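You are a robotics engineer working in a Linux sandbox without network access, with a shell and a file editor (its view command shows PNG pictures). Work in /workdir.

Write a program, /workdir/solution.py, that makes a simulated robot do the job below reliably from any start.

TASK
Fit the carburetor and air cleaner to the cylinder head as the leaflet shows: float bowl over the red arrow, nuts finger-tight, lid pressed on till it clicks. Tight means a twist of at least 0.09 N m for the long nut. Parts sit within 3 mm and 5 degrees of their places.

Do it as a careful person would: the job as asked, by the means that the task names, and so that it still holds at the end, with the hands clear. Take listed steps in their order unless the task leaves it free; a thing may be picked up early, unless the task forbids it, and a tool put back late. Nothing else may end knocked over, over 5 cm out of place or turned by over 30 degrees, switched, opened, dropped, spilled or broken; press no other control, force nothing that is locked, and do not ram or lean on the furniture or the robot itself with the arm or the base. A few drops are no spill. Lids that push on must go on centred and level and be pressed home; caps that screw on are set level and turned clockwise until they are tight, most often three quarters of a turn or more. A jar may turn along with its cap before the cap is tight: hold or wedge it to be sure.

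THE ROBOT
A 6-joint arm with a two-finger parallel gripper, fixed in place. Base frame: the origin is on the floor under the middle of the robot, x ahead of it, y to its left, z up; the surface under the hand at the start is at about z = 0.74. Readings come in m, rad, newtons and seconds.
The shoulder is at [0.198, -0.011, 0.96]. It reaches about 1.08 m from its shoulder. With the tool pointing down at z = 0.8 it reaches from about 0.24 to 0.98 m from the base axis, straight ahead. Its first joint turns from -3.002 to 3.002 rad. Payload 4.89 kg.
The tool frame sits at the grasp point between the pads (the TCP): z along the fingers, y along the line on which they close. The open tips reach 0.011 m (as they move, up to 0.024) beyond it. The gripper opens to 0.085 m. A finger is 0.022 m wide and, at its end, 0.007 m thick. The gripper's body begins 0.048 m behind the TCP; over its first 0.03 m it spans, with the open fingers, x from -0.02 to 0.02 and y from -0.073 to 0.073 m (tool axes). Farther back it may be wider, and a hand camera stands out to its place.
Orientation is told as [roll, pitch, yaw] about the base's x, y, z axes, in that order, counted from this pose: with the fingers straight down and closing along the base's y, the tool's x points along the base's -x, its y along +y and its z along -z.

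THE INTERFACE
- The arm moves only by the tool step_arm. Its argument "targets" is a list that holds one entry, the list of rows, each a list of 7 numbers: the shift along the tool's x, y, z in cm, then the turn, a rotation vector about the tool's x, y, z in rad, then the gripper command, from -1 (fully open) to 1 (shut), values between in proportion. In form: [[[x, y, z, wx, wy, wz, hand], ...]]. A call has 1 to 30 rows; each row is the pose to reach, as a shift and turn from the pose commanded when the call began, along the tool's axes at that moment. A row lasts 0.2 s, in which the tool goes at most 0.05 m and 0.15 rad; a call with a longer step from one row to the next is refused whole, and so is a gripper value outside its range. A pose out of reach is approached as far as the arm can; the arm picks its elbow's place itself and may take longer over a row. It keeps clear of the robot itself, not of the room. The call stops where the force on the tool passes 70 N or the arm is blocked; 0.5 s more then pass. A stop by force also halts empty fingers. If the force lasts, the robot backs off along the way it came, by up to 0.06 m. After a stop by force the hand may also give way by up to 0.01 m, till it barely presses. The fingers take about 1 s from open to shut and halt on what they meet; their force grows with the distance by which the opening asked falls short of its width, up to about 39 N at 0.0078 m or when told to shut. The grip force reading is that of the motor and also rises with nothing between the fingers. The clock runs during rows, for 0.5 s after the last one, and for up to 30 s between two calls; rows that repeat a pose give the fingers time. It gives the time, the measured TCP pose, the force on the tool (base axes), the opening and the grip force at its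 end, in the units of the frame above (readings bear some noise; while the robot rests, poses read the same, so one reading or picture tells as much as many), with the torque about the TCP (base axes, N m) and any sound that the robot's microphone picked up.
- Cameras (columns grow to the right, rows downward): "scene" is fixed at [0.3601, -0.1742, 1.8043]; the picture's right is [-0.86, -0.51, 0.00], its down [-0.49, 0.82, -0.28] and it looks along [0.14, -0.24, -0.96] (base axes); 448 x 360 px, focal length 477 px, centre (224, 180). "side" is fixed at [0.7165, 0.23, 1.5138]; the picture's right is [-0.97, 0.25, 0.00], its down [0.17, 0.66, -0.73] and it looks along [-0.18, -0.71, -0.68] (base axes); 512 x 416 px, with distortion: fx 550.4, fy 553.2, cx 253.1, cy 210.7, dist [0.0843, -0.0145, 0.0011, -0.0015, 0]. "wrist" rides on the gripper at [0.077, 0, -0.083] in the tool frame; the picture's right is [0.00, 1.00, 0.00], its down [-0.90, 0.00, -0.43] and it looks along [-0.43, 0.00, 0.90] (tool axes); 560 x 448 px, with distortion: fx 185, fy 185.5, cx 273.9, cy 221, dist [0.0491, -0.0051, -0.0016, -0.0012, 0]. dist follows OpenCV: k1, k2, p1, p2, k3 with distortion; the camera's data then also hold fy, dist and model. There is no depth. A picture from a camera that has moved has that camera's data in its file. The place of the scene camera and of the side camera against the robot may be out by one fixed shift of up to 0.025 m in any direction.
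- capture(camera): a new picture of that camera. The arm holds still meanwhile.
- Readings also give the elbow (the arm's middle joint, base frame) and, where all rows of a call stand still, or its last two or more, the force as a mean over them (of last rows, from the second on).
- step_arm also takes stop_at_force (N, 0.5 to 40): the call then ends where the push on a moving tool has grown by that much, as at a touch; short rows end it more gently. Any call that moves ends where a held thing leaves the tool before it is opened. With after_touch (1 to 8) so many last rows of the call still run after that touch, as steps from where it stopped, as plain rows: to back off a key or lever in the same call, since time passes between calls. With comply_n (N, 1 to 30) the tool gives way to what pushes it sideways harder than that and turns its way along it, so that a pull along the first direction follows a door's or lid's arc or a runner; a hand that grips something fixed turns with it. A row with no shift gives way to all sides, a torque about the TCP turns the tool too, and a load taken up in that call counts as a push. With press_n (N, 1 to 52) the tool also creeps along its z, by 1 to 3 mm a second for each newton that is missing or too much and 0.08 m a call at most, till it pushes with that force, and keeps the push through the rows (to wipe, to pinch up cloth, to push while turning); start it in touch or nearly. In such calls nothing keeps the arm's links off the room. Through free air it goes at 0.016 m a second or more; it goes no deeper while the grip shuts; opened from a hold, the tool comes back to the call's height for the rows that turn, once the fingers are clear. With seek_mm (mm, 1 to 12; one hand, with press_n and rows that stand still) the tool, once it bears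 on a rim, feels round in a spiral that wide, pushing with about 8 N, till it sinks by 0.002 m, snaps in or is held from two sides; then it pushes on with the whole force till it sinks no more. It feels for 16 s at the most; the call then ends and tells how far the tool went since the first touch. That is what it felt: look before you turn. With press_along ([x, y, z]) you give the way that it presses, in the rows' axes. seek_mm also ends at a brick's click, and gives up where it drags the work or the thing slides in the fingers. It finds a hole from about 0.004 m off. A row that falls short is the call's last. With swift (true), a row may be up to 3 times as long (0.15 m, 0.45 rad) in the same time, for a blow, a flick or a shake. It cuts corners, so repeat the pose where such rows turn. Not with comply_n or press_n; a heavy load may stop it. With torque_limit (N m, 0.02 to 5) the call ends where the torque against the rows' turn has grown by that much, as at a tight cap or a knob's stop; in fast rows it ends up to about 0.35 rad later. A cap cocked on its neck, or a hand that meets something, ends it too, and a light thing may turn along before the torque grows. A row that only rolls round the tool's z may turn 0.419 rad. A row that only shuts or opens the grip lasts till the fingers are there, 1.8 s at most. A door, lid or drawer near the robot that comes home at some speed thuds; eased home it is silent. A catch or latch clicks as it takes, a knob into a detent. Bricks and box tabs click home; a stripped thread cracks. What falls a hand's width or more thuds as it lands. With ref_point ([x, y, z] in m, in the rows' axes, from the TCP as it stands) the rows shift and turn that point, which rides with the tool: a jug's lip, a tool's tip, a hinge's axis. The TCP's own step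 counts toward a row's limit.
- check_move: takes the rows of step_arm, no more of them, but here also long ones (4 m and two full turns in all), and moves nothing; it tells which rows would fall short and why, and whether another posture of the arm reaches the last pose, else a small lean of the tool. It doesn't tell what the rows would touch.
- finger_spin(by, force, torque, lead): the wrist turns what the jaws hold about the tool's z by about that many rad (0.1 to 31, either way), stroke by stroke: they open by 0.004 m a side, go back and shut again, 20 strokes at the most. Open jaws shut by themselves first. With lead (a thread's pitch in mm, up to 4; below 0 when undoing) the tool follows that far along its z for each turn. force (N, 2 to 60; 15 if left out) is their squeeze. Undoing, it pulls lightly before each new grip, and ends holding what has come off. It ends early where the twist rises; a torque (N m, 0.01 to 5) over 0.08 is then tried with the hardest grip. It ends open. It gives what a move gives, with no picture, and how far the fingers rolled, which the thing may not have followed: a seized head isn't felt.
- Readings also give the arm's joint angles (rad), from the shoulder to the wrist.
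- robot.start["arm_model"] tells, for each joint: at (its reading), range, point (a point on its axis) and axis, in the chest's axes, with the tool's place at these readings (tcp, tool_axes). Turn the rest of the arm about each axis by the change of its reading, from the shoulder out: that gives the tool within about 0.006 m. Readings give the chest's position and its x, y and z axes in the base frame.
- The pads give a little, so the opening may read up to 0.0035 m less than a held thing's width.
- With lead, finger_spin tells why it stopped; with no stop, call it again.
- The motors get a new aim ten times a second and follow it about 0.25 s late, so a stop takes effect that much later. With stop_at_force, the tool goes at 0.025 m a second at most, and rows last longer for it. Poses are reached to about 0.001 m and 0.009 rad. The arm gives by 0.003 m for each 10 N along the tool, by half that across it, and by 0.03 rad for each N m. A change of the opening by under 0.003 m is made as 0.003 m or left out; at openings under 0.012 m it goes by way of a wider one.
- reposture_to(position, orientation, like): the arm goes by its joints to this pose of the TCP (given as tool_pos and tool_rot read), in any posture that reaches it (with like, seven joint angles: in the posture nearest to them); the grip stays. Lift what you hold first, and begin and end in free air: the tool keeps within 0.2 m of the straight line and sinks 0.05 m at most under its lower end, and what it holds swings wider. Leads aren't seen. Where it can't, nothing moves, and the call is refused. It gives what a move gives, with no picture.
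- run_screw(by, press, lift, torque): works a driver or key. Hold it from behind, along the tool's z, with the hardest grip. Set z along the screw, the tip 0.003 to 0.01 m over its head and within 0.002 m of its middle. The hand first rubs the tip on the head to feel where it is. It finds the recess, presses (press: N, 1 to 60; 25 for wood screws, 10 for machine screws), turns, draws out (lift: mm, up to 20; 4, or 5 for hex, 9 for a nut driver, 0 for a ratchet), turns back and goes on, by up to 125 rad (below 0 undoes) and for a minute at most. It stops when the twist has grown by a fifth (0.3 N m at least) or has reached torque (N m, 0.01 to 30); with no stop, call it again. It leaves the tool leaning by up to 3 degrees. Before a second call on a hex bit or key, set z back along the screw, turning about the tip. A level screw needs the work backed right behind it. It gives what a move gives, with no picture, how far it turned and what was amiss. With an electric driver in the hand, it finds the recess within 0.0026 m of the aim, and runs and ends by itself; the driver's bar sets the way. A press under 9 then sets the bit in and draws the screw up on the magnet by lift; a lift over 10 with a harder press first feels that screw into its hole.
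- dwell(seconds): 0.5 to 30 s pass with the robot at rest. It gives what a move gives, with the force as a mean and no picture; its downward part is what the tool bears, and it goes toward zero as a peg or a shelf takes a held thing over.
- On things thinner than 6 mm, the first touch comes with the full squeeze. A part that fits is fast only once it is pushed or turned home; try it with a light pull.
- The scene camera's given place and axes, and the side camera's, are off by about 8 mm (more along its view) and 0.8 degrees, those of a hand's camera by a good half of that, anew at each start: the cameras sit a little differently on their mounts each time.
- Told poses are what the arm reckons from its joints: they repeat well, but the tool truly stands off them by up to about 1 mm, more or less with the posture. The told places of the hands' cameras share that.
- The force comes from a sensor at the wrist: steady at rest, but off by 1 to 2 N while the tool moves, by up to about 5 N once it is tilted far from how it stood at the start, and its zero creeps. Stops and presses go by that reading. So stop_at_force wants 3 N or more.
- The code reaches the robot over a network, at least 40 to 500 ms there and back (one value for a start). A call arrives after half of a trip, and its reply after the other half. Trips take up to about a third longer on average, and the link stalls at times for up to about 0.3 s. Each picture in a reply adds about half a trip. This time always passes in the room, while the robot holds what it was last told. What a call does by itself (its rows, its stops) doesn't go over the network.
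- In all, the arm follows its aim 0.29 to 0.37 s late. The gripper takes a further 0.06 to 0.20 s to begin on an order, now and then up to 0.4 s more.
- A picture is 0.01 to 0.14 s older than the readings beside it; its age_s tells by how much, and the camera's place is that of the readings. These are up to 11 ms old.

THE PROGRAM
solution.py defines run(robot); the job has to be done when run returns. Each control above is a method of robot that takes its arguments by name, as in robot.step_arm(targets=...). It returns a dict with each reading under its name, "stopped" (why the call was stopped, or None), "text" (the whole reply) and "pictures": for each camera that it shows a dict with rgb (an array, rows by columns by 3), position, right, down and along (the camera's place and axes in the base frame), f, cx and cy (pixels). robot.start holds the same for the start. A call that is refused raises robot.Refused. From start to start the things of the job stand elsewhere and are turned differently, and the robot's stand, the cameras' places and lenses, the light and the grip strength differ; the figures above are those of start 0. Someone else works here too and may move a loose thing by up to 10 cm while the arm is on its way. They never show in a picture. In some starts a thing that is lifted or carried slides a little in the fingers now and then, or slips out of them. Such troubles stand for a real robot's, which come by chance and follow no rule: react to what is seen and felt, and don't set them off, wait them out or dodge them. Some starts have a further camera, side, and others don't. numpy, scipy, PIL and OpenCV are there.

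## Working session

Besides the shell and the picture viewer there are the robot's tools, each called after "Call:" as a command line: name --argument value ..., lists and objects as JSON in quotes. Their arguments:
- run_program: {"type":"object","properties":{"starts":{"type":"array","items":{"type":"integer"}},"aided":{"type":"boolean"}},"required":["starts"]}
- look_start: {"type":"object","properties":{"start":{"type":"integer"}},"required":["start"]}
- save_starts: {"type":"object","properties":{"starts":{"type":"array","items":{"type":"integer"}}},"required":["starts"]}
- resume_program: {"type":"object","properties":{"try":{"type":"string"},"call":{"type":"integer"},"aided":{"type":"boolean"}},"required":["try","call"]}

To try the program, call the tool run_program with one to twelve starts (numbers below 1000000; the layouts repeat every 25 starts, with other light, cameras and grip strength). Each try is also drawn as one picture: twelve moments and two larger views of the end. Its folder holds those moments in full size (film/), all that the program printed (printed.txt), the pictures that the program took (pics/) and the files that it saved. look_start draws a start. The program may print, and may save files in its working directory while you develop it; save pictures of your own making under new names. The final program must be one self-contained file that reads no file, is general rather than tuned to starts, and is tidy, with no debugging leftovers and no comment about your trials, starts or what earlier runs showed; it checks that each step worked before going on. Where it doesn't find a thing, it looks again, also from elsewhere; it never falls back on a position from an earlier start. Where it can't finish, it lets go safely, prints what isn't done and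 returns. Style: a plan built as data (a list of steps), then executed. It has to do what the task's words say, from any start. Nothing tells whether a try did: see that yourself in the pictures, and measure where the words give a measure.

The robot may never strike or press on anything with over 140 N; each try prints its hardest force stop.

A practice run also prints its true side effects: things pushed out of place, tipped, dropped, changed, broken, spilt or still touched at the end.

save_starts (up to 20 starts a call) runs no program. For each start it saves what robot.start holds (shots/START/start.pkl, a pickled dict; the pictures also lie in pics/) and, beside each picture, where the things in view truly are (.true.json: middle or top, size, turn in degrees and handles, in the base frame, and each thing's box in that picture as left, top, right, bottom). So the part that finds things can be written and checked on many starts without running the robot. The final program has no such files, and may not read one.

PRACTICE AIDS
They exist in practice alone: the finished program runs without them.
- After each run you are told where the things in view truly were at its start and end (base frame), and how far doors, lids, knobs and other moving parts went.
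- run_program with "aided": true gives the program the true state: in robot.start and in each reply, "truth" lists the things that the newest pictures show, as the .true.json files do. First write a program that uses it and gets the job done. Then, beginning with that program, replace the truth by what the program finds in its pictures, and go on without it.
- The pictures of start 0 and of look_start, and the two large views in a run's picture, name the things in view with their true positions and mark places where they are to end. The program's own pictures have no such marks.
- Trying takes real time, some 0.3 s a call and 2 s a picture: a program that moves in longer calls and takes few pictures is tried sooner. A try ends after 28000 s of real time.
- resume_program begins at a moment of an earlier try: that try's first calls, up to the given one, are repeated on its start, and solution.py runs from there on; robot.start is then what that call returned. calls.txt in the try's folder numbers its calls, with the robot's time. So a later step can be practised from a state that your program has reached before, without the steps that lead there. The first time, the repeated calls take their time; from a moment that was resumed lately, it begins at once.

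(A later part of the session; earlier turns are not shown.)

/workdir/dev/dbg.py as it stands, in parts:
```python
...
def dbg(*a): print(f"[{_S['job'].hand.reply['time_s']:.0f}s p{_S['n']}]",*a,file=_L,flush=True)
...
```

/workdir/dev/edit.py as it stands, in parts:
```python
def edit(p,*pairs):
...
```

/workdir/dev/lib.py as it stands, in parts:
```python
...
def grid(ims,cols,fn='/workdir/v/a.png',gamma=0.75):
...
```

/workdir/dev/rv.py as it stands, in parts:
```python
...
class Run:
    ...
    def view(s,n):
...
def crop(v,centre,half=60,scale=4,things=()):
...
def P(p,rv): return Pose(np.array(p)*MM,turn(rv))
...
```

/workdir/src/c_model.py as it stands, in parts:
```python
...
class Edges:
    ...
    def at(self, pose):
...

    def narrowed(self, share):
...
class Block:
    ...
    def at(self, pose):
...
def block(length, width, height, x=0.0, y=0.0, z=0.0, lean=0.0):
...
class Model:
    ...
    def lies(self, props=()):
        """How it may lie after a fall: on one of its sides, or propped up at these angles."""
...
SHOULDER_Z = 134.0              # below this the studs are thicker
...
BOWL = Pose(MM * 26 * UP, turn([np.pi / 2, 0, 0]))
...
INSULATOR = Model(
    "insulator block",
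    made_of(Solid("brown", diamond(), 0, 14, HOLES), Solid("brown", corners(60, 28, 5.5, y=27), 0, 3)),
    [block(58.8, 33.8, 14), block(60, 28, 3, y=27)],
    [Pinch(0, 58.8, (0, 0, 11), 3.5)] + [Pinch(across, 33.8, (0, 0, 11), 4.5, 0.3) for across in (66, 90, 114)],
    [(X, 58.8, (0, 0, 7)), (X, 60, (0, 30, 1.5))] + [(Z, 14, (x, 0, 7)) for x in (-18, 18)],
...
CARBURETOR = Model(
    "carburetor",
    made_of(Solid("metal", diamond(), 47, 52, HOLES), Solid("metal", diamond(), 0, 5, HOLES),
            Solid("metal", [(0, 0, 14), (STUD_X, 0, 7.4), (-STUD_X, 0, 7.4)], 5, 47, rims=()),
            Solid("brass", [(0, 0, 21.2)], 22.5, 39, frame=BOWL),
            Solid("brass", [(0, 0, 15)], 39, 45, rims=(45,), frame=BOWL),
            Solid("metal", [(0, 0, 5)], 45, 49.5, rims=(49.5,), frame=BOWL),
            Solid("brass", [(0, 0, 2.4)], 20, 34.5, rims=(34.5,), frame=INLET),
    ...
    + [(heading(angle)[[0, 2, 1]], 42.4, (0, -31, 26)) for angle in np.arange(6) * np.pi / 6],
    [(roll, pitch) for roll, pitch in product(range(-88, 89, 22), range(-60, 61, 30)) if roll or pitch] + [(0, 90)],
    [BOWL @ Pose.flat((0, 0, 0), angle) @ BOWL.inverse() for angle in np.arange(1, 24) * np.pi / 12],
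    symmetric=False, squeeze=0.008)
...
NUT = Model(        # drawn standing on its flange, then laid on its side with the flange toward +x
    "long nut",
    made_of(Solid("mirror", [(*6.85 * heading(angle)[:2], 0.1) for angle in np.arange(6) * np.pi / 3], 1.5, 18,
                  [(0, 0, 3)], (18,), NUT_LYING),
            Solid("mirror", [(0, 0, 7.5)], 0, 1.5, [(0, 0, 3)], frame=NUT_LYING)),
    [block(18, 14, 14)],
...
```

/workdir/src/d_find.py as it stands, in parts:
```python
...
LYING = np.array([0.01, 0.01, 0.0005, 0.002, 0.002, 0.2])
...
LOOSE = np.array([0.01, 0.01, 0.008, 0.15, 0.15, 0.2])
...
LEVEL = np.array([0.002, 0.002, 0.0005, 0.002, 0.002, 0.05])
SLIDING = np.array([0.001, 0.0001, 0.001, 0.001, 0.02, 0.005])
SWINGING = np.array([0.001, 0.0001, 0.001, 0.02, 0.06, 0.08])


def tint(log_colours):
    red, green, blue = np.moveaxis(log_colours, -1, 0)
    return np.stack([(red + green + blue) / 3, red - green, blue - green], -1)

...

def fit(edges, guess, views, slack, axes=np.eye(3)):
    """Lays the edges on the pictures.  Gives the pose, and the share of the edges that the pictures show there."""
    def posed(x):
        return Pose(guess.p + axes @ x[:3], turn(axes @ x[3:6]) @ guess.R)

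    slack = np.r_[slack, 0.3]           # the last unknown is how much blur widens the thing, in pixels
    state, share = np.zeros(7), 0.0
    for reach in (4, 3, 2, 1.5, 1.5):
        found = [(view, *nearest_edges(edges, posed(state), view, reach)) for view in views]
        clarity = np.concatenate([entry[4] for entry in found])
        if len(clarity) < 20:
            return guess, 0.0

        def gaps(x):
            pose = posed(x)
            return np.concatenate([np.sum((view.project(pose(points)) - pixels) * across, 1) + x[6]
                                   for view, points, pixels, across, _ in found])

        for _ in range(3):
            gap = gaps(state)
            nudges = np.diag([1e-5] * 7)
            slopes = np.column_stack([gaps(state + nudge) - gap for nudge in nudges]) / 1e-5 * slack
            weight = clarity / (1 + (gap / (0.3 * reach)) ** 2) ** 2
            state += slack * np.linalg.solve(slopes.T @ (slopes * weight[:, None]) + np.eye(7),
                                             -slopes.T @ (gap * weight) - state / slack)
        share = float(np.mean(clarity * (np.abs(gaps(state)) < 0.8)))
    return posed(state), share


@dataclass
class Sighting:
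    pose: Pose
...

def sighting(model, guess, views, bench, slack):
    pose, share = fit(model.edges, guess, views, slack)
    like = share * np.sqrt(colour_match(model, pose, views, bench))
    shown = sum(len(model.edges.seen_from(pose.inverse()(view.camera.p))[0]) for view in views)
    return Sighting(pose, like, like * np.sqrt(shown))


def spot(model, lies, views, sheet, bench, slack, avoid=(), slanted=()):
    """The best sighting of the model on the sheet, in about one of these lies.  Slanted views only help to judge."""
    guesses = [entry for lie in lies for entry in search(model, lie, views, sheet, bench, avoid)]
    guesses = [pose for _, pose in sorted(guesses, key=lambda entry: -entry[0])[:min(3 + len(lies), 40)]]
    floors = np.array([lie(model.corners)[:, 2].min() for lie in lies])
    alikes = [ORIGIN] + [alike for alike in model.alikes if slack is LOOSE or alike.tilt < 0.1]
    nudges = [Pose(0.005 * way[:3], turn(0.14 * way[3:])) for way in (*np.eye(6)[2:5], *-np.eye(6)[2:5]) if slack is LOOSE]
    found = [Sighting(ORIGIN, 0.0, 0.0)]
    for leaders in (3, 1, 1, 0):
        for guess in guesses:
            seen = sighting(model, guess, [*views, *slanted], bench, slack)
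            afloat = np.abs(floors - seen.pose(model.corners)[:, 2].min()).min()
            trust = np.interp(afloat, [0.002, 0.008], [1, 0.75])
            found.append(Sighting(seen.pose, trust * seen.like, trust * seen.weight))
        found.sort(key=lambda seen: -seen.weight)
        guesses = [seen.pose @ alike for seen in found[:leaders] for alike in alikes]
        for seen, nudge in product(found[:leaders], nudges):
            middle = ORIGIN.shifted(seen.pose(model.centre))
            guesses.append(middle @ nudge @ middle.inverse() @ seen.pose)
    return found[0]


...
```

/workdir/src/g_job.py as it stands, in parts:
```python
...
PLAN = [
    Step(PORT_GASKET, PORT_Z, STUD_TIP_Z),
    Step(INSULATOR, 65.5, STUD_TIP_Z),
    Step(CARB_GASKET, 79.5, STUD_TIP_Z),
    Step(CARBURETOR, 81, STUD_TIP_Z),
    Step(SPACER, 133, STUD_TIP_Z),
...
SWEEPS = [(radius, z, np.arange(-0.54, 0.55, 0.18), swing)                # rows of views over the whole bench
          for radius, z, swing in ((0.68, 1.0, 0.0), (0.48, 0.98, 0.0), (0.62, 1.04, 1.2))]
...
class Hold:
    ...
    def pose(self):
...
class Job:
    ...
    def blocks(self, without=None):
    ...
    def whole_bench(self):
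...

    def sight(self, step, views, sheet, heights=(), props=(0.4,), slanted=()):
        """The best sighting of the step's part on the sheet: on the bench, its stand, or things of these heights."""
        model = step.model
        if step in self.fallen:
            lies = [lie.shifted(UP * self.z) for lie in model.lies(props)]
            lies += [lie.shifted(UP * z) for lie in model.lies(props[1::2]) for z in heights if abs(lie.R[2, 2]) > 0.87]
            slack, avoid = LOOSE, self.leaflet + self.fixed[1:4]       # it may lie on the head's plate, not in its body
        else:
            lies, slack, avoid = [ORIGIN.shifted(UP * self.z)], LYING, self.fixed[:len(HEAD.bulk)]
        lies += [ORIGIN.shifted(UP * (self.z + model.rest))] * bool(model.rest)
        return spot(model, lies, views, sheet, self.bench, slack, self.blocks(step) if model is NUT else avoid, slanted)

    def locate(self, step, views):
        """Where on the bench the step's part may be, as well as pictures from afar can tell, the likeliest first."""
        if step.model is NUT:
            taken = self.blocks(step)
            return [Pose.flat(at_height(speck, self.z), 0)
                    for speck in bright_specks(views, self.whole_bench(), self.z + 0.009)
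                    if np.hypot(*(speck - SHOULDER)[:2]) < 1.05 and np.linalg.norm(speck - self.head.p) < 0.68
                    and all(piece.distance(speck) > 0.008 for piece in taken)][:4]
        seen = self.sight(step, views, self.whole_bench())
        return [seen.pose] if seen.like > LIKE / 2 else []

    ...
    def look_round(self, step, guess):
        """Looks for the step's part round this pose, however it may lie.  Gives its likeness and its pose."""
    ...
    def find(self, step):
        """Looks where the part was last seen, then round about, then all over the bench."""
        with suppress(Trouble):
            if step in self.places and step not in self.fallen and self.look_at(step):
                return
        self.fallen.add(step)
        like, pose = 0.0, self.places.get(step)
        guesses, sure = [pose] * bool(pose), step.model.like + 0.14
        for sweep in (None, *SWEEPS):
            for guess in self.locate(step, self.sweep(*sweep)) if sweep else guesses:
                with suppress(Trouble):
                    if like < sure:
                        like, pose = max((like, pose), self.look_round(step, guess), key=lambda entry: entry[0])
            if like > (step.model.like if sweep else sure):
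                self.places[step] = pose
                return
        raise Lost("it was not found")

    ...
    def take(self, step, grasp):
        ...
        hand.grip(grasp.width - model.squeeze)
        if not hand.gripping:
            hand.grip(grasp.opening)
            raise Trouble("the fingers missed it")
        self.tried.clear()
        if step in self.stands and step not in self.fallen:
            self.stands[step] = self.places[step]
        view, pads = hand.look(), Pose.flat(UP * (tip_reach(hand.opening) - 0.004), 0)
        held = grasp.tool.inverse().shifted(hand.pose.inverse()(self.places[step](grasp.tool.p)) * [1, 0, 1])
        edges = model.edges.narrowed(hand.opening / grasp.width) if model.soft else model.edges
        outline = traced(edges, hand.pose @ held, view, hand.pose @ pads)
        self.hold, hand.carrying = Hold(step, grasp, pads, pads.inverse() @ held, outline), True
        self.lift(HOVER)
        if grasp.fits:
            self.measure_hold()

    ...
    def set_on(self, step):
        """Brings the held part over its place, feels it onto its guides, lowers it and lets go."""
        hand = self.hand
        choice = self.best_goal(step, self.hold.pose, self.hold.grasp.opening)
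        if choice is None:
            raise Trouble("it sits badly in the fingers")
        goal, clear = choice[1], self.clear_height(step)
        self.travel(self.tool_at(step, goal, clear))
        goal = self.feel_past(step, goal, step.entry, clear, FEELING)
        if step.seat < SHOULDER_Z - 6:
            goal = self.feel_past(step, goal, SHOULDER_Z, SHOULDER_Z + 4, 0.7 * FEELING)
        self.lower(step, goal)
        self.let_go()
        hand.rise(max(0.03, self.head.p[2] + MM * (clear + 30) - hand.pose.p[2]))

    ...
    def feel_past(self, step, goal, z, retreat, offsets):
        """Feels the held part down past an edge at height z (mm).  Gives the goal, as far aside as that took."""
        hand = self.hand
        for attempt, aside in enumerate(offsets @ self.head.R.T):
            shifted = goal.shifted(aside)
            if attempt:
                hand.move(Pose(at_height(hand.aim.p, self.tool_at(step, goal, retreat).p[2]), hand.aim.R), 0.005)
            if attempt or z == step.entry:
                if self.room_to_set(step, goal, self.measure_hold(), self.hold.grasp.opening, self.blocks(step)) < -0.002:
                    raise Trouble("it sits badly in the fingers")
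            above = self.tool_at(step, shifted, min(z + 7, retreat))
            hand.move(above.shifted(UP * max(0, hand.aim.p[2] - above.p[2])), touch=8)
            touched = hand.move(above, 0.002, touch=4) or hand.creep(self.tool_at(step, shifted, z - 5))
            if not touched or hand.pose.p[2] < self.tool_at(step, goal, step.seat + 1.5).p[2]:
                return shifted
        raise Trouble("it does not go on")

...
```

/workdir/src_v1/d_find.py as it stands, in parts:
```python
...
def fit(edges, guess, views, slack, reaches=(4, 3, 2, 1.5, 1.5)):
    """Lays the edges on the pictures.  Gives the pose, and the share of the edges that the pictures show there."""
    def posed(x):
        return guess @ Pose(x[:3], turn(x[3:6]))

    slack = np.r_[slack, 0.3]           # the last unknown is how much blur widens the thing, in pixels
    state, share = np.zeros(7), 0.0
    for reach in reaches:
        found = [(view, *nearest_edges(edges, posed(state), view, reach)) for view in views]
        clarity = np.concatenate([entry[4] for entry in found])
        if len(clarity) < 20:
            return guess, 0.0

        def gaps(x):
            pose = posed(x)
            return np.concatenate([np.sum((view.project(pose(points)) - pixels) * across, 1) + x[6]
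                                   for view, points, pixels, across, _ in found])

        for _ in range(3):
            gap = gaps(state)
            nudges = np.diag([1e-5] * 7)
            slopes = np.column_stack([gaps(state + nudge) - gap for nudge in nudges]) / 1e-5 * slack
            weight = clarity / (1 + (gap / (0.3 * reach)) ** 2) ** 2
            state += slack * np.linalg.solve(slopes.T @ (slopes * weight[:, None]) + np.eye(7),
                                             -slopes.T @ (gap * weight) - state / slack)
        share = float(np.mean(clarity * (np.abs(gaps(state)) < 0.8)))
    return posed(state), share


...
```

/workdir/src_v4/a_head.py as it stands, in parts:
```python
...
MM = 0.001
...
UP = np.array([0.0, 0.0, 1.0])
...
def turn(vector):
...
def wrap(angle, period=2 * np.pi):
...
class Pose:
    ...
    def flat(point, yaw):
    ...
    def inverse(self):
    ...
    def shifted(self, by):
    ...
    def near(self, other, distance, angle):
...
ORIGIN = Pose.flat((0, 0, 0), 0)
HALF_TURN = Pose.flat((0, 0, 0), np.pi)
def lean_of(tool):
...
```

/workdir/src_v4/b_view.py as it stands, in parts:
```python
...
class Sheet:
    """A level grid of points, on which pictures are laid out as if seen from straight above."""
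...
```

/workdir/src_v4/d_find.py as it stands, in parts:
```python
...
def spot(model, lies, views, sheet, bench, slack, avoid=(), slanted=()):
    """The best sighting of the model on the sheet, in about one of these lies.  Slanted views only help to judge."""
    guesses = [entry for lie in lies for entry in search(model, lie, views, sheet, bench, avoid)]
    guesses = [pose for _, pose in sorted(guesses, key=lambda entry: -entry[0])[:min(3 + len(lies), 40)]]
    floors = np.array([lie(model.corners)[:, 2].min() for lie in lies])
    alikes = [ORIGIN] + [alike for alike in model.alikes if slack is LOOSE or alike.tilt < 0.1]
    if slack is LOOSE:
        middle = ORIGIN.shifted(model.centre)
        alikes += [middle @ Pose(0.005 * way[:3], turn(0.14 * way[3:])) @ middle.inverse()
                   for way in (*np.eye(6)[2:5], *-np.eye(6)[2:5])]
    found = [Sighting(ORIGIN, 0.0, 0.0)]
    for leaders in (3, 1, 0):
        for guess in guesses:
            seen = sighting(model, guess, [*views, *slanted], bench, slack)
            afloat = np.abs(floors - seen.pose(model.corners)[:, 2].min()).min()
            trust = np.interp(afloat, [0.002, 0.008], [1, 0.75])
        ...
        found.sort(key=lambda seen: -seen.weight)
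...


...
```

View /workdir/v/a.png

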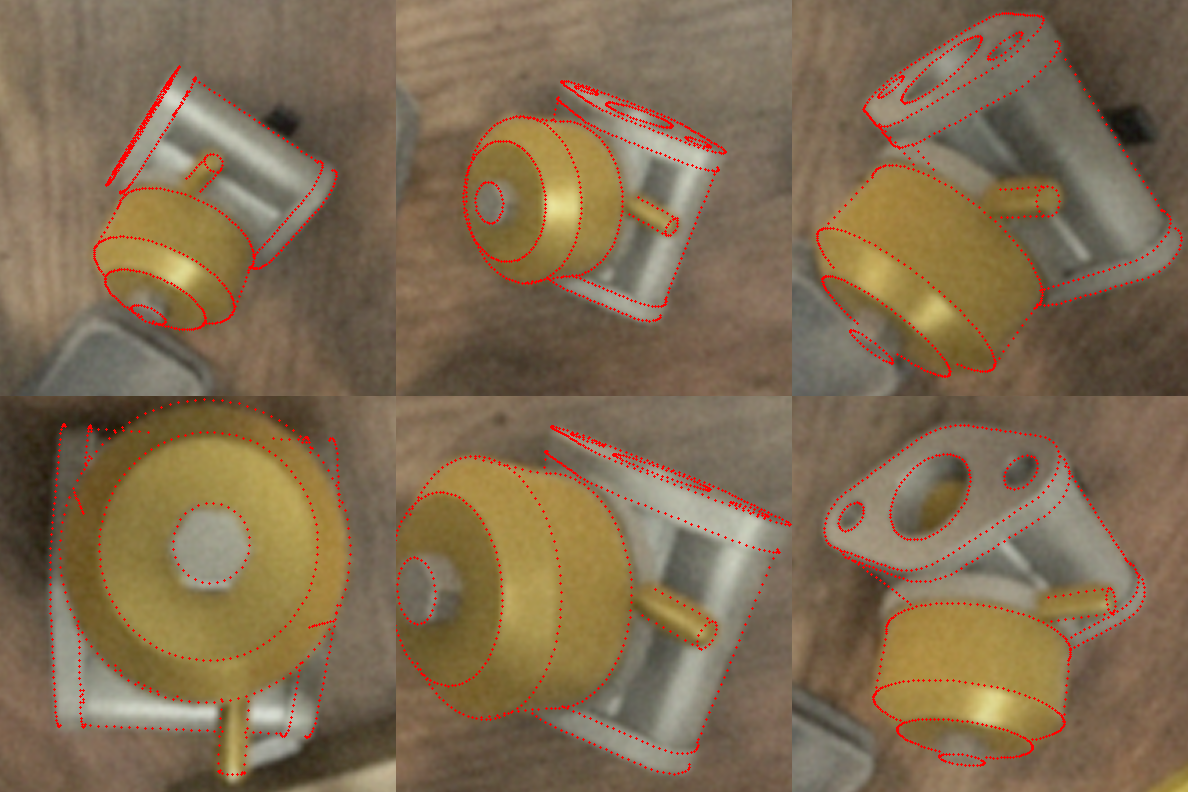

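```bash
cd /workdir && python3 - <<'E'
exec(open('dev/edit.py').read())
edit('src/c_model.py',
("[(0, 0, 5)], 45, 49.5, rims=(49.5,)","[(0, 0, 4.8)], 45, 48.7, rims=(48.7,)"),
("product(range(-88, 89, 22), range(-60, 61, 30))","product(range(-88, 45, 22), range(-60, 61, 30))"))
E
cat > /tmp/a.py <<'E'
exec(open('/workdir/dev/rv.py').read())
from multiprocessing import Pool
r=Run('/workdir/runs/051_start15')
def eul(p): return np.degrees(Rotation.from_matrix(p.R).as_euler('xyz')).round()
m=CARBURETOR
def job(a):
    ns,sl,mid,half,props=a; t=time.time()
    vs=[r.view(n) for n in ns]; ss=[r.view(n) for n in sl]
    s=spot(m,[l.shifted(UP*r.z) for l in m.lies(props)],vs,Sheet(np.array(mid),half,half,.002),r.bench,LOOSE,(),ss)
    return ns,(s.pose.p*1000).round(),eul(s.pose),round(s.like,2),round(s.weight,1),round(time.time()-t)
J=[((55,56,57),(),(.487,-.61,.74),.17,(.4,)),((72,73,74),(),(.335,-.63,.74),.17,(.4,)),((150,151,152),(),(.417,-.596,.74),.17,(.4,)),
   ((91,92,93,96),(94,95),(.44,-.597,.74),.08,(.22,.45,.7)),((182,183,184,187),(185,186),(.455,-.59,.74),.08,(.22,.45,.7)),((162,163,164),(),(.455,-.59,.74),.17,(.4,))]
with Pool(2) as p:
    for x in p.imap(job,J): print(x,flush=True)
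E
export OMP_NUM_THREADS=1 OPENBLAS_NUM_THREADS=1; python3 /tmp/a.py
```

```text
((55, 56, 57), array([ 453., -622.,  764.]), array([-91., -41.,  18.]), np.float64(0.39), np.float64(18.8), 92)
((72, 73, 74), array([ 457., -622.,  776.]), array([-110.,  -64.,   31.]), np.float64(0.27), np.float64(12.5), 92)
((150, 151, 152), array([ 447., -627.,  774.]), array([-109.,   58.,   23.]), np.float64(0.24), np.float64(10.9), 90)
((91, 92, 93, 96), array([ 438., -572.,  763.]), array([ -91.,   41., -165.]), np.float64(0.47), np.float64(28.9), 101)
((182, 183, 184, 187), array([ 454., -619.,  776.]), array([-110.,    5.,    3.]), np.float64(0.24), np.float64(15.5), 101)
((162, 163, 164), array([ 454., -620.,  771.]), array([-105.,   -0.,    6.]), np.float64(0.35), np.float64(15.0), 91)
```

```bash
cd /workdir && cat > /tmp/a.py <<'E'
exec(open('/workdir/dev/rv.py').read())
import inspect
from multiprocessing import Pool
r=Run('/workdir/runs/051_start15')
def E(p,e): return Pose(np.array(p)*MM,Rotation.from_euler('xyz',e,degrees=True).as_matrix())
def eul(p): return np.degrees(Rotation.from_matrix(p.R).as_euler('xyz')).round()
m=CARBURETOR
fs=open('/workdir/src/d_find.py').read(); fs=fs[fs.index('def fit('):fs.index('@dataclass\nclass Sighting')]
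def mk(sched):
    g=dict(globals()); exec(fs.replace('(4, 3, 2, 1.5, 1.5)',str(sched)),g); return g['fit']
A=E((452,-621.9,762.5),(-89,-41,15)); B=E((454.2,-619.7,770.8),(-104,-1,6))
cases=[((55,56,57),A),((72,73,74),A),((150,151,152),B),((91,92,93,94,95,96),A),((182,183,184,185,186,187),B)]
FL=BOWL@HALF_TURN@BOWL.inverse()
for ns,T in cases:
    vs=[r.view(n) for n in ns]
    print(ns,[ (round(s.like,2),round(s.weight,1)) for s in (sighting(m,T,vs,r.bench,LOOSE),sighting(m,T@FL,vs,r.bench,LOOSE))])
def job(sched):
    f=mk(sched); out=[]; t=time.time()
    for ns,T in cases:
        vs=[r.view(n) for n in ns]; rng=np.random.default_rng(0); ok=0
        for k in range(20):
            c=ORIGIN.shifted(T(m.centre)); g=c@Pose(rng.normal(0,.003,3),turn(rng.normal(0,[.12,.12,.08])))@c.inverse()@T
            p,s=f(m.edges,g,vs,LOOSE); ok+=p.near(T,.003,.06)
        out.append(ok)
    return sched,out,round(time.time()-t)
with Pool(2) as p:
    for x in p.imap(job,[(4,3,2,1.5,1.5),(8,6,4,3,2,1.5),(6,6,4,4,3,2,1.5),(4,4,4,4,3,2,1.5),(12,8,6,4,3,2,1.5),(8,8,6,6,4,4,3,2,1.5)]): print(x,flush=True)
E
export OMP_NUM_THREADS=1 OPENBLAS_NUM_THREADS=1; python3 /tmp/a.py
```

```text
(55, 56, 57) [(np.float64(0.37), np.float64(17.2)), (np.float64(0.39), np.float64(17.1))]
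(72, 73, 74) [(np.float64(0.37), np.float64(17.1)), (np.float64(0.38), np.float64(17.2))]
(150, 151, 152) [(np.float64(0.35), np.float64(14.8)), (np.float64(0.31), np.float64(13.2))]
(91, 92, 93, 94, 95, 96) [(np.float64(0.46), np.float64(28.5)), (np.float64(0.48), np.float64(29.0))]
(182, 183, 184, 185, 186, 187) [(np.float64(0.31), np.float64(18.4)), (np.float64(0.27), np.float64(16.2))]
((4, 3, 2, 1.5, 1.5), [2, 1, 1, 1, 1], 16)
((8, 6, 4, 3, 2, 1.5), [6, 6, 4, 4, 1], 20)
((6, 6, 4, 4, 3, 2, 1.5), [6, 6, 3, 4, 1], 24)
((4, 4, 4, 4, 3, 2, 1.5), [5, 3, 2, 3, 1], 24)
((12, 8, 6, 4, 3, 2, 1.5), [7, 7, 4, 7, 3], 25)
((8, 8, 6, 6, 4, 4, 3, 2, 1.5), [7, 7, 4, 8, 3], 32)
```

```bash
cd /workdir && python3 - <<'E'
s=open('/tmp/a.py').read()
s=s.replace("g=dict(globals()); exec(fs.replace('(4, 3, 2, 1.5, 1.5)',str(sched)),g)","g=dict(globals()); exec(fs.replace('for reach in (4, 3, 2, 1.5, 1.5)','for reach,soft in '+str(sched)).replace('0.3 * reach','soft*reach'),g)")
s=s[:s.index("for ns,T in cases:\n    vs=[r.view(n) for n in ns]\n    print")]+s[s.index("def job"):]
s=s[:s.index("with Pool")]+"""
T_=[(4,.3),(3,.3),(2,.3),(1.5,.3),(1.5,.3)]
with Pool(2) as p:
    for x in p.imap(job,[[(8,1),(6,1)]+T_,[(8,1),(8,1),(6,1),(4,1)]+T_,[(8,2),(6,2),(4,2),(4,1)]+T_,[(12,1),(8,1),(6,1),(4,.7)]+T_,[(6,1),(6,1),(4,1),(4,1)]+T_,[(12,.6),(12,.6),(8,.6),(6,.6),(4,.6)]+T_]): print(x[0][:-5],x[1:],flush=True)
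"""
open('/tmp/a.py','w').write(s)
E
export OMP_NUM_THREADS=1 OPENBLAS_NUM_THREADS=1; python3 /tmp/a.py
```

```text
[(8, 1), (6, 1)] ([7, 6, 5, 5, 3], 24)
[(8, 1), (8, 1), (6, 1), (4, 1)] ([9, 8, 5, 9, 4], 31)
[(8, 2), (6, 2), (4, 2), (4, 1)] ([9, 8, 5, 7, 3], 29)
[(12, 1), (8, 1), (6, 1), (4, 0.7)] ([9, 9, 8, 9, 5], 30)
[(6, 1), (6, 1), (4, 1), (4, 1)] ([7, 7, 5, 7, 3], 33)
[(12, 0.6), (12, 0.6), (8, 0.6), (6, 0.6), (4, 0.6)] ([9, 9, 9, 9, 5], 39)
```

```bash
cd /workdir && python3 - <<'E'
exec(open('dev/edit.py').read())
edit('src/d_find.py',
("""SWINGING = np.array([0.001, 0.0001, 0.001, 0.02, 0.06, 0.08])
""","""SWINGING = np.array([0.001, 0.0001, 0.001, 0.02, 0.06, 0.08])

# How far from the model's edges, in pixels, each round of a fit looks.
NEAR = (4, 3, 2, 1.5, 1.5)
FAR = (12, 12, 8, 6, 4, 3, 2, 1.5)
"""),
("def fit(edges, guess, views, slack, axes=np.eye(3)):","def fit(edges, guess, views, slack, axes=np.eye(3), reaches=NEAR):"),
("for reach in (4, 3, 2, 1.5, 1.5):","for reach in reaches:"),
("(gap / (0.3 * reach))","(gap / (reach * (0.3 if reach <= 4 else 0.6)))"),
("""def sighting(model, guess, views, bench, slack):
    pose, share = fit(model.edges, guess, views, slack)""","""def sighting(model, guess, views, bench, slack, reaches=NEAR):
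    pose, share = fit(model.edges, guess, views, slack, reaches=reaches)"""),
("""    for leaders in (3, 1, 1, 0):
        for guess in guesses:
            seen = sighting(model, guess, [*views, *slanted], bench, slack)""","""    for leaders in (3, 1, 0):
        for guess, reaches in product(guesses, (NEAR, FAR) if slack is LOOSE else (NEAR,)):
            seen = sighting(model, guess, [*views, *slanted], bench, slack, reaches)"""))
edit('src/c_model.py',("np.arange(1, 24) * np.pi / 12]","np.arange(1, 12) * np.pi / 6]"))
E
cat > /tmp/b.py <<'E'
exec(open('/workdir/dev/rv.py').read())
from multiprocessing import Pool
r=Run('/workdir/runs/051_start15')
def eul(p): return np.degrees(Rotation.from_matrix(p.R).as_euler('xyz')).round()
m=CARBURETOR
def job(a):
    ns,sl,mid,half,props=a; t=time.time()
    vs=[r.view(n) for n in ns]; ss=[r.view(n) for n in sl]
    s=spot(m,[l.shifted(UP*r.z) for l in m.lies(props)],vs,Sheet(np.array(mid),half,half,.002),r.bench,LOOSE,(),ss)
    return ns,(s.pose.p*1000).round(),eul(s.pose),f'{s.like:.2f} {s.weight:.1f}',round(time.time()-t)
J=[((55,56,57),(),(.487,-.61,.74),.17,(.4,)),((72,73,74),(),(.335,-.63,.74),.17,(.4,)),((150,151,152),(),(.417,-.596,.74),.17,(.4,)),
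   ((91,92,93,96),(94,95),(.44,-.597,.74),.08,(.22,.45,.7)),((182,183,184,187),(185,186),(.455,-.59,.74),.08,(.22,.45,.7)),((162,163,164),(),(.455,-.59,.74),.17,(.4,))]
with Pool(2) as p:
    for x in p.imap(job,J): print(x,flush=True)
E
export OMP_NUM_THREADS=1 OPENBLAS_NUM_THREADS=1; python3 /tmp/b.py
```

```text
((55, 56, 57), array([ 438., -572.,  763.]), array([ -90.,   41., -164.]), '0.41 19.2', 118)
((72, 73, 74), array([ 438., -572.,  762.]), array([ -89.,   41., -163.]), '0.38 17.2', 120)
((150, 151, 152), array([ 454., -620.,  771.]), array([-105.,   -1.,    5.]), '0.35 14.9', 114)
((91, 92, 93, 96), array([ 438., -572.,  763.]), array([ -91.,   41., -165.]), '0.48 29.1', 140)
((182, 183, 184, 187), array([ 454., -620.,  770.]), array([-104.,   -1.,    6.]), '0.32 19.3', 141)
((162, 163, 164), array([ 454., -620.,  771.]), array([-104.,    0.,    6.]), '0.35 15.0', 115)
```

```bash
cd /workdir && sed -n '/p22\] spot/,/p28\]/p' runs/051_start16/dbg.txt | cut -c1-170; cat > /tmp/a.py <<'E'
exec(open('/workdir/dev/rv.py').read())
r=Run('/workdir/runs/051_start16')
m=INSULATOR
g=Pose.flat((.4645,.5249,.7404),np.radians(-24))
ims=[]
for n in (21,22,23,24,25,26):
    v=r.view(n)
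    if n==26: h=r.D['holds'][26]; p=v.tool@Pose(h[1],h[2])
    else: p=g
    ims.append(crop(v,p(m.centre),55 if n<23 else 75,3.6 if n<23 else 2.64,[(m,p,(0,255,0))]))
grid(ims,3,gamma=.6)
for ns in ((21,22),(21,),(22,),(23,),(24,),(25,)):
    vs=[r.view(n) for n in ns]
    for dy in (0,-2.5):
        s=sighting(m,g@Pose.flat((0,dy*MM,0),0),vs,r.bench,LYING); d=g.inverse()@s.pose; print(ns,dy,(d.p*1000).round(1),round(np.degrees(d.yaw),1),round(s.like,2))
E
python3 /tmp/a.py
```

```text
[170s p22] spot insulator block 2  (464.5 524.9 740.4) [0 -0 -24] 0.40 w11.0 /10.1 2s TRUE (468 536 747) y-24 t0
[170s p22]   choose (True, 0.02, 0.0588, 'lean', 0.0)
[175s p23]    there (464.7 524.6 740.4) rv(0.000 -0.001 -0.416) 0.70 
[184s p23]     creep free (0.4 0.3 0.9) 0.3 0.5 0.7
[184s p24]    there (464.4 524.8 740.6) rv(0.001 -0.001 -0.414) 0.62 
[187s p24]    grip 0.0548 -> 0.0588 18.0 [-0.7, 0.1, 0.8]
[190s p26]    hold (-0.0 0.1) -0.002 share 0.80 0.80 n=294 TRUE (-1.6 11.5 6.6) tilt 0
[197s p27]    hold (-0.2 0.2) 0.000 share 0.77 0.77 n=294 TRUE (-0.6 9.5 6.8) tilt 0
[209s p27]     creep free (-0.4 0.2 147.5) -0.3 0.0 0.0 2.0 -0.2 -0.2
[218s p27]     reply: stopped in row 2: touch as was asked; the co   (-0.2 0.1 133.5) [-0.2, 0.2, 0.1] 0.0588
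[218s p27]     creep TOUCH (-0.2 0.1 133.5) -0.9 -0.9 -1.0
[219s p28]    hold (-0.4 0.4) -0.000 share 0.76 0.76 n=294 TRUE (-0.7 9.6 7.1) tilt 0
(21, 22) 0 [ 0.  -0.1  0.1] 0.3 0.4
(21, 22) -2.5 [ 0.  -0.1  0.1] 0.3 0.4
(21,) 0 [-0. -0.  0.] 0.3 0.38
(21,) -2.5 [-0.  -0.1  0. ] 0.3 0.38
(22,) 0 [ 0.1 -0.   0. ] 0.3 0.41
(22,) -2.5 [ 0.1 -0.   0.1] 0.3 0.41
(23,) 0 [ 0.3 -0.2  0. ] 0.2 0.7
(23,) -2.5 [ 0.3 -0.2  0. ] 0.2 0.7
(24,) 0 [-0.  -0.1  0.2] 0.3 0.62
(24,) -2.5 [-0.  -0.1  0.2] 0.3 0.62
(25,) 0 [ 0.6 -1.1  0.3] 0.2 0.6
(25,) -2.5 [ 0.6 -1.1  0.3] 0.2 0.6
```

View /workdir/v/a.png

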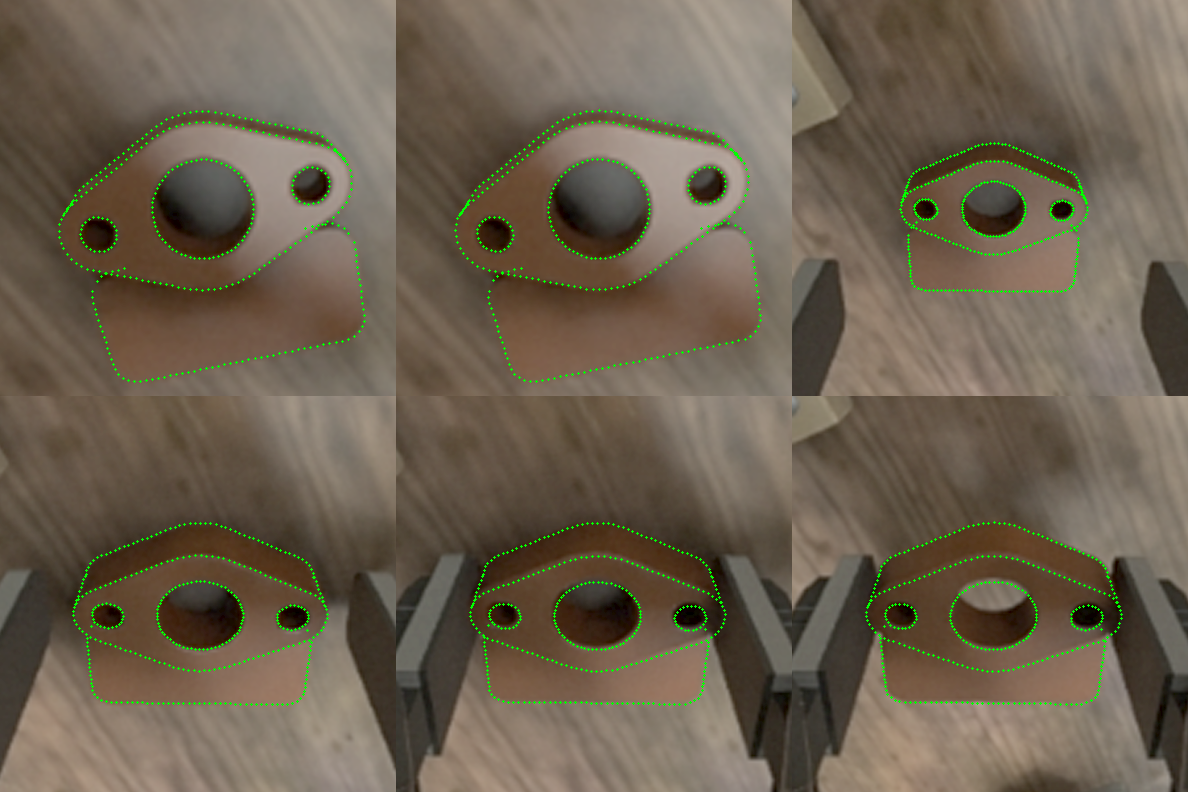

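```bash
cd /workdir && cat > /tmp/a.py <<'E'
exec(open('/workdir/dev/rv.py').read())
import re
MODELS={s.model.name:s.model for s in PLAN}
rows=[]
for d in sorted(glob.glob('/workdir/runs/05[01]_*')):
    r=Run(d); H=r.D['holds']; L=open(d+'/dbg.txt').read().split('\n')
    for i,l in enumerate(L):
        m_=re.match(r'\[\d+s p(\d+)\]    there \((.*?)\) rv\((.*?)\)',l)
        if m_ and 'grip' in L[i+1]:
            n=int(m_[1])
            if n+2 not in H: continue
            name=H[n+2][0]; m=MODELS[name]
            if name in('long nut','foam pad','pleated filter','air cleaner lid'): continue
            g=P([float(x) for x in m_[2].split()],[float(x) for x in m_[3].split()])
            v0,v=r.view(n),r.view(n+1)
            a,s0=fit(m.edges,g,[v0],np.array([.003,.003,1e-5,1e-4,1e-4,.05]))
            b,s=fit(m.edges,a,[v],np.array([.003,.003,1e-5,1e-4,1e-4,.05]))
            sh=(b.p-a.p)@v.tool.R*1000; mv=(v.tool.p-v0.tool.p)@v.tool.R*1000
            t=0; j=i+2
            while j<len(L) and 'let go' not in L[j] and 'TROUBLE' not in L[j]: t+='creep TOUCH' in L[j]; j+=1
            rows.append((name,f"{d[-7:]} sh {sh[0]:5.1f} {np.degrees(wrap(b.yaw-a.yaw)):4.1f}d tool {mv[0]:4.1f} {mv[2]:4.1f} lean {lean_of(v.tool):.1f} t{t}"))
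for name in MODELS:
    x=[b for a,b in rows if a==name]
    if x: print(name); [print('  ',' | '.join(x[k:k+3])) for k in range(0,len(x),3)]
E
python3 /tmp/a.py
```

```text
port gasket
   start11 sh  -0.2 -0.1d tool -1.1 -0.2 lean 0.0 t0 | start12 sh   0.0  0.4d tool -0.0 -0.3 lean 0.0 t0 | _start7 sh   0.0 -0.5d tool -0.0 -0.2 lean 0.0 t2
   _start7 sh  -0.0  0.2d tool  0.2 -0.2 lean 0.0 t3 | _start9 sh  -0.0  0.2d tool -0.0 -0.2 lean 0.0 t0 | start13 sh  -0.1  0.3d tool  0.1 -0.2 lean 0.0 t0
   start14 sh   0.1  0.1d tool  0.1 -0.3 lean 0.0 t0 | start15 sh   0.2  0.1d tool  0.4 -0.3 lean 0.0 t4 | start16 sh  -0.1  0.2d tool -0.0 -0.2 lean 0.0 t0
   start17 sh   0.3  0.6d tool -0.2 -0.2 lean 0.0 t0 | start18 sh  -0.0 -0.4d tool -0.0 -0.2 lean 0.0 t0
insulator block
   start11 sh   0.0 -0.0d tool -0.0 -0.1 lean 0.0 t0 | start12 sh  -0.5  0.3d tool -0.1 -0.5 lean 0.0 t1 | _start7 sh  -1.0 -1.1d tool  0.3  0.4 lean 0.5 t18
   _start9 sh  -0.1  0.3d tool  0.0 -0.2 lean 0.0 t0 | start13 sh   0.1 -0.1d tool  0.1 -0.1 lean 0.0 t3 | start14 sh  -0.1  0.1d tool -0.1 -0.1 lean 0.0 t0
   start15 sh  -0.3  0.6d tool -0.2 -0.3 lean 0.0 t3 | start16 sh   0.9 -0.1d tool  1.1  0.7 lean 0.0 t12 | start16 sh  -0.3 -0.1d tool  0.0 -0.2 lean 0.0 t0
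   start17 sh  -0.1  0.2d tool  0.0 -0.3 lean 0.0 t0 | start18 sh  -0.1  0.1d tool -0.0 -0.1 lean 0.0 t0
carburetor gasket
   start11 sh   0.1  0.2d tool -0.0 -0.1 lean 0.0 t0 | start12 sh  -0.0  0.1d tool -0.1 -0.2 lean 0.0 t1 | _start7 sh  -0.1 -0.1d tool  0.0 -0.3 lean 0.0 t0
   _start9 sh  -0.1 -0.5d tool -0.1 -0.2 lean 0.0 t1 | start13 sh  -0.0  0.1d tool  0.0 -0.2 lean 0.0 t1 | start14 sh  -0.1  0.5d tool  0.1 -0.2 lean 0.0 t0
   start15 sh   0.1  0.3d tool -0.1 -0.2 lean 0.0 t3 | start16 sh  -0.2 -0.2d tool -0.1 -0.3 lean 0.0 t0 | start17 sh  -0.1  0.1d tool -0.1 -0.3 lean 0.0 t0
   start18 sh  -0.1 -0.5d tool -0.1 -0.2 lean 0.0 t0
carburetor
   start11 sh  -0.1  0.0d tool -0.1 -0.1 lean 0.0 t0 | start12 sh  -0.0  0.0d tool -0.0 -0.2 lean 0.3 t3 | _start7 sh   0.0 -0.4d tool  0.1 -0.2 lean 0.4 t1
   _start9 sh   0.0  0.1d tool -0.0 -0.1 lean 0.0 t0 | start13 sh  -0.1 -0.0d tool -0.0 -0.2 lean 0.0 t3 | start14 sh   0.1  0.1d tool -0.0 -0.1 lean 0.0 t0
   start15 sh   0.1  0.2d tool  0.1 -0.1 lean 0.0 t0 | start15 sh   0.0 -0.3d tool -0.0 -0.0 lean 0.0 t4 | start16 sh   0.1  0.0d tool  0.0 -0.2 lean 0.0 t0
   start17 sh  -0.3 -0.1d tool -0.3 -0.1 lean 0.0 t5 | start18 sh  -0.0  0.3d tool -0.0 -0.1 lean 0.0 t0
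spacer plate
   start11 sh  -0.0  0.0d tool  0.0 -0.1 lean 0.0 t0 | start12 sh   0.0  0.2d tool  0.1 -0.1 lean 0.0 t14 | start12 sh  -0.3  0.3d tool -0.1 -0.3 lean 0.0 t0
   _start7 sh  -0.2  0.7d tool -0.7 -0.2 lean 0.0 t0 | _start9 sh   0.0  0.1d tool  0.1 -0.2 lean 0.0 t0 | start13 sh  -0.2  0.1d tool -0.0 -0.2 lean 0.0 t0
   start14 sh   0.1  0.2d tool -0.0 -0.2 lean 0.1 t0 | start15 sh   0.6  0.5d tool  0.4  0.0 lean 0.0 t0 | start16 sh  -0.1 -0.3d tool -0.0 -0.2 lean 0.0 t0
   start17 sh  -0.0  0.2d tool -0.2 -0.6 lean 0.0 t0 | start18 sh  -0.0  0.0d tool -0.0 -0.2 lean 0.0 t0
air cleaner base
   start11 sh  -0.2 -0.0d tool -0.1 -0.2 lean 0.0 t0 | start12 sh   0.1  0.0d tool -0.0 -0.2 lean 0.0 t0 | _start7 sh  -0.1  0.1d tool -0.0 -0.2 lean 0.0 t0
   _start7 sh   0.4  0.1d tool  0.4 -0.1 lean 0.0 t0 | _start9 sh  -0.0 -0.1d tool -0.0 -0.0 lean 0.0 t0 | start13 sh   0.0  0.1d tool  0.1 -0.2 lean 0.0 t0
   start14 sh  -0.2  0.0d tool -0.1 -0.4 lean 0.0 t0 | start15 sh   0.0 -0.1d tool  0.0 -0.1 lean 0.0 t0 | start16 sh   0.1 -0.0d tool  0.1 -0.1 lean 0.0 t0
   start17 sh  -0.0  0.1d tool -0.0 -0.2 lean 0.0 t0 | start18 sh  -0.0 -0.0d tool -0.0 -0.2 lean 0.0 t0
```

```bash
cd /workdir && sed -i "s/if name in('long nut','foam pad','pleated filter','air cleaner lid'): continue/if name not in('long nut','foam pad','pleated filter','air cleaner lid'): continue/; s/b,s=fit(m.edges,a,\[v\],np.array(\[.003,.003,1e-5,1e-4,1e-4,.05\]))/a=g; b,s=fit(m.edges.narrowed(r.D['pics'][n][2]\/.044) if m.soft else m.edges,a,[v],np.array([.002,.002,1e-4,1e-3,1e-3,.02]))/" /tmp/a.py && python3 /tmp/a.py
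```

```text
long nut
   start11 sh  -0.0  0.4d tool -0.1 -0.0 lean 0.4 t0 | start11 sh  -0.1 -0.1d tool  0.0 -0.1 lean 0.5 t1 | start12 sh   0.2  0.0d tool  0.1 -0.0 lean 0.4 t1
   start12 sh   0.0  0.2d tool  0.3 -0.2 lean 0.5 t1 | _start7 sh   0.1 -0.1d tool  0.0  0.0 lean 0.5 t0 | _start7 sh  -0.2  0.0d tool -0.0 -0.0 lean 0.5 t0
   _start7 sh   0.1  0.0d tool  0.1 -0.1 lean 0.4 t0 | _start9 sh  -0.1  0.2d tool -0.0 -0.0 lean 0.5 t0 | _start9 sh  -0.7 -0.1d tool  0.0 -0.2 lean 0.4 t2
   start13 sh   0.6  0.1d tool  0.4  0.2 lean 0.4 t1 | start13 sh   0.1  0.2d tool  0.1 -0.0 lean 0.5 t0 | start14 sh  -0.6 -0.1d tool -0.0  0.1 lean 0.4 t1
   start14 sh   0.1  0.2d tool  0.0 -0.1 lean 0.5 t2 | start15 sh  -0.7 -0.3d tool -0.0  0.2 lean 0.4 t0 | start15 sh   0.1  0.1d tool  0.0  0.0 lean 0.5 t5
   start15 sh   0.1  0.1d tool  0.1 -0.1 lean 0.4 t0 | start16 sh   0.2 -0.2d tool  0.2  0.1 lean 0.5 t2 | start16 sh   0.1 -0.3d tool -1.0  0.5 lean 0.5 t1
   start16 sh  -0.4  0.5d tool  0.0 -0.1 lean 0.5 t0 | start17 sh   0.2  0.3d tool  0.1  0.0 lean 0.4 t0 | start17 sh  -0.1 -0.0d tool  0.0  0.0 lean 0.5 t1
   start18 sh  -0.2  0.1d tool  0.8  0.5 lean 0.4 t2 | start18 sh  -0.4 -0.4d tool -0.2 -0.1 lean 0.4 t0
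pleated filter
   start11 sh  -0.2  0.1d tool -0.1 -0.2 lean 0.0 t0 | start12 sh  -0.0  0.1d tool -0.0 -0.1 lean 0.0 t0 | _start7 sh   0.1  0.4d tool  0.0 -0.2 lean 0.0 t3
   _start9 sh   0.1 -0.0d tool  0.2  0.1 lean 0.0 t0 | start13 sh   0.3  0.1d tool  0.2 -0.3 lean 0.0 t3 | start14 sh  -0.5 -0.0d tool -0.3 -0.4 lean 0.0 t0
   start15 sh  -0.1  0.1d tool  0.1 -0.1 lean 0.1 t0 | start16 sh  -0.0  0.3d tool -0.1 -0.2 lean 0.0 t0 | start17 sh  -0.0  0.3d tool  0.1 -0.2 lean 0.0 t0
   start18 sh   0.2  0.1d tool  0.1  0.1 lean 0.0 t1
foam pad
   start11 sh   0.0 -0.0d tool  0.1 -0.9 lean 0.0 t0 | start12 sh   0.1  0.2d tool  0.1 -0.7 lean 0.0 t0 | _start7 sh  -0.3  0.1d tool -0.1 -0.8 lean 0.0 t0
   _start9 sh   0.1  0.0d tool -0.1 -0.8 lean 0.1 t0 | start13 sh   0.5  0.1d tool  0.5 -0.9 lean 0.0 t2 | start14 sh   0.3  0.1d tool  0.1 -1.1 lean 0.0 t0
   start15 sh   0.3  0.5d tool  0.4 -1.2 lean 0.4 t0 | start15 sh   0.1  0.1d tool  0.1 -0.6 lean 0.0 t0 | start16 sh   0.2  0.2d tool  0.0 -0.4 lean 0.0 t0
   start17 sh   0.3  0.2d tool  0.5 -0.2 lean 0.1 t0 | start18 sh  -0.1  0.4d tool -0.1 -0.6 lean 0.0 t0
air cleaner lid
   start11 sh   0.2  0.1d tool  0.1  0.9 lean 0.0 t0 | start12 sh  -0.3 -0.0d tool -0.3 -0.2 lean 0.0 t0 | _start7 sh   0.5  0.1d tool  0.4 -0.0 lean 0.0 t1
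   _start9 sh  -0.1  0.1d tool -0.0 -0.2 lean 0.0 t0 | start13 sh   0.1 -0.1d tool  0.1 -0.2 lean 0.0 t1 | start14 sh  -0.0  0.0d tool  0.1 -0.3 lean 0.0 t0
   start15 sh  -0.1  0.2d tool -0.0 -0.2 lean 0.0 t0 | start15 sh   0.1  0.1d tool -0.1 -0.0 lean 0.0 t0 | start16 sh   0.0  0.0d tool -0.0 -0.2 lean 0.0 t0
   start17 sh   0.1 -0.1d tool -0.0 -0.3 lean 0.0 t0 | start18 sh   0.1  0.0d tool  0.0 -0.1 lean 0.0 t0
```

```bash
cd /workdir && python3 - <<'E'
exec(open('dev/edit.py').read())
edit('src/d_find.py',("SLIDING = np.array(","GRIPPED = np.array([0.002, 0.002, 0.0001, 0.001, 0.001, 0.02])\nSLIDING = np.array("))
edit('src/g_job.py',
("""        held = grasp.tool.inverse().shifted(hand.pose.inverse()(self.places[step](grasp.tool.p)) * [1, 0, 1])
        edges = model.edges.narrowed(hand.opening / grasp.width) if model.soft else model.edges
""","""        edges = model.edges.narrowed(hand.opening / grasp.width) if model.soft else model.edges
        gripped = fit(edges, self.places[step], [view], GRIPPED)[0]
        held = grasp.tool.inverse().shifted(hand.pose.inverse()(gripped(grasp.tool.p)) * [1, 0, 1])
"""),
("SHOULDER_Z, SHOULDER_Z + 4, 0.7","SHOULDER_Z, SHOULDER_Z + 6, 0.7"),
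("min(z + 7, retreat))","min(z + 7, retreat - 2))"),
("""    def sight(self, step, views, sheet, heights=(), props=(0.4,), slanted=()):""","""    def sight(self, step, views, sheet, heights=(), props=(0.4,), slanted=(), searched=()):"""),
("""        return spot(model, lies, views, sheet, self.bench, slack, self.blocks(step) if model is NUT else avoid, slanted)

    def locate(self, step, views):
        \"\"\"Where on the bench the step's part may be, as well as pictures from afar can tell, the likeliest first.\"\"\"
        if step.model is NUT:
            taken = self.blocks(step)
""","""        avoid = self.blocks(step) if model is NUT else [*avoid, *searched]
        return spot(model, lies, views, sheet, self.bench, slack, avoid, slanted)

    def locate(self, step, views, searched=()):
        \"\"\"Where the step's part may be, outside the `searched` blocks, as pictures from afar tell; the likeliest first.\"\"\"
        if step.model is NUT:
            taken = [*self.blocks(step), *searched]
"""),
("seen = self.sight(step, views, self.whole_bench())","seen = self.sight(step, views, self.whole_bench(), searched=searched)"),
("""        guesses, sure = [pose] * bool(pose), step.model.like + 0.14
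        for sweep in (None, *SWEEPS):
            for guess in self.locate(step, self.sweep(*sweep)) if sweep else guesses:
                with suppress(Trouble):
                    if like < sure:
                        like, pose = max((like, pose), self.look_round(step, guess), key=lambda entry: entry[0])
""","""        guesses, sure, searched = [pose] * bool(pose), step.model.like + 0.14, []
        for sweep in (None, *SWEEPS):
            for guess in self.locate(step, self.sweep(*sweep), searched) if sweep else guesses:
                with suppress(Trouble):
                    if like < sure:
                        like, pose = max((like, pose), self.look_round(step, guess), key=lambda entry: entry[0])
                searched += [block(60, 60, 200, z=-100).at(Pose.flat(guess.p, 0))] * bool(sweep)
"""))
E
grep -n "sighting(\*a)\|_sg=" dev/dbg.py; dev/build.sh
```

```text
91:_sg=sighting
92:def sighting(*a):
1923 solution.py
```

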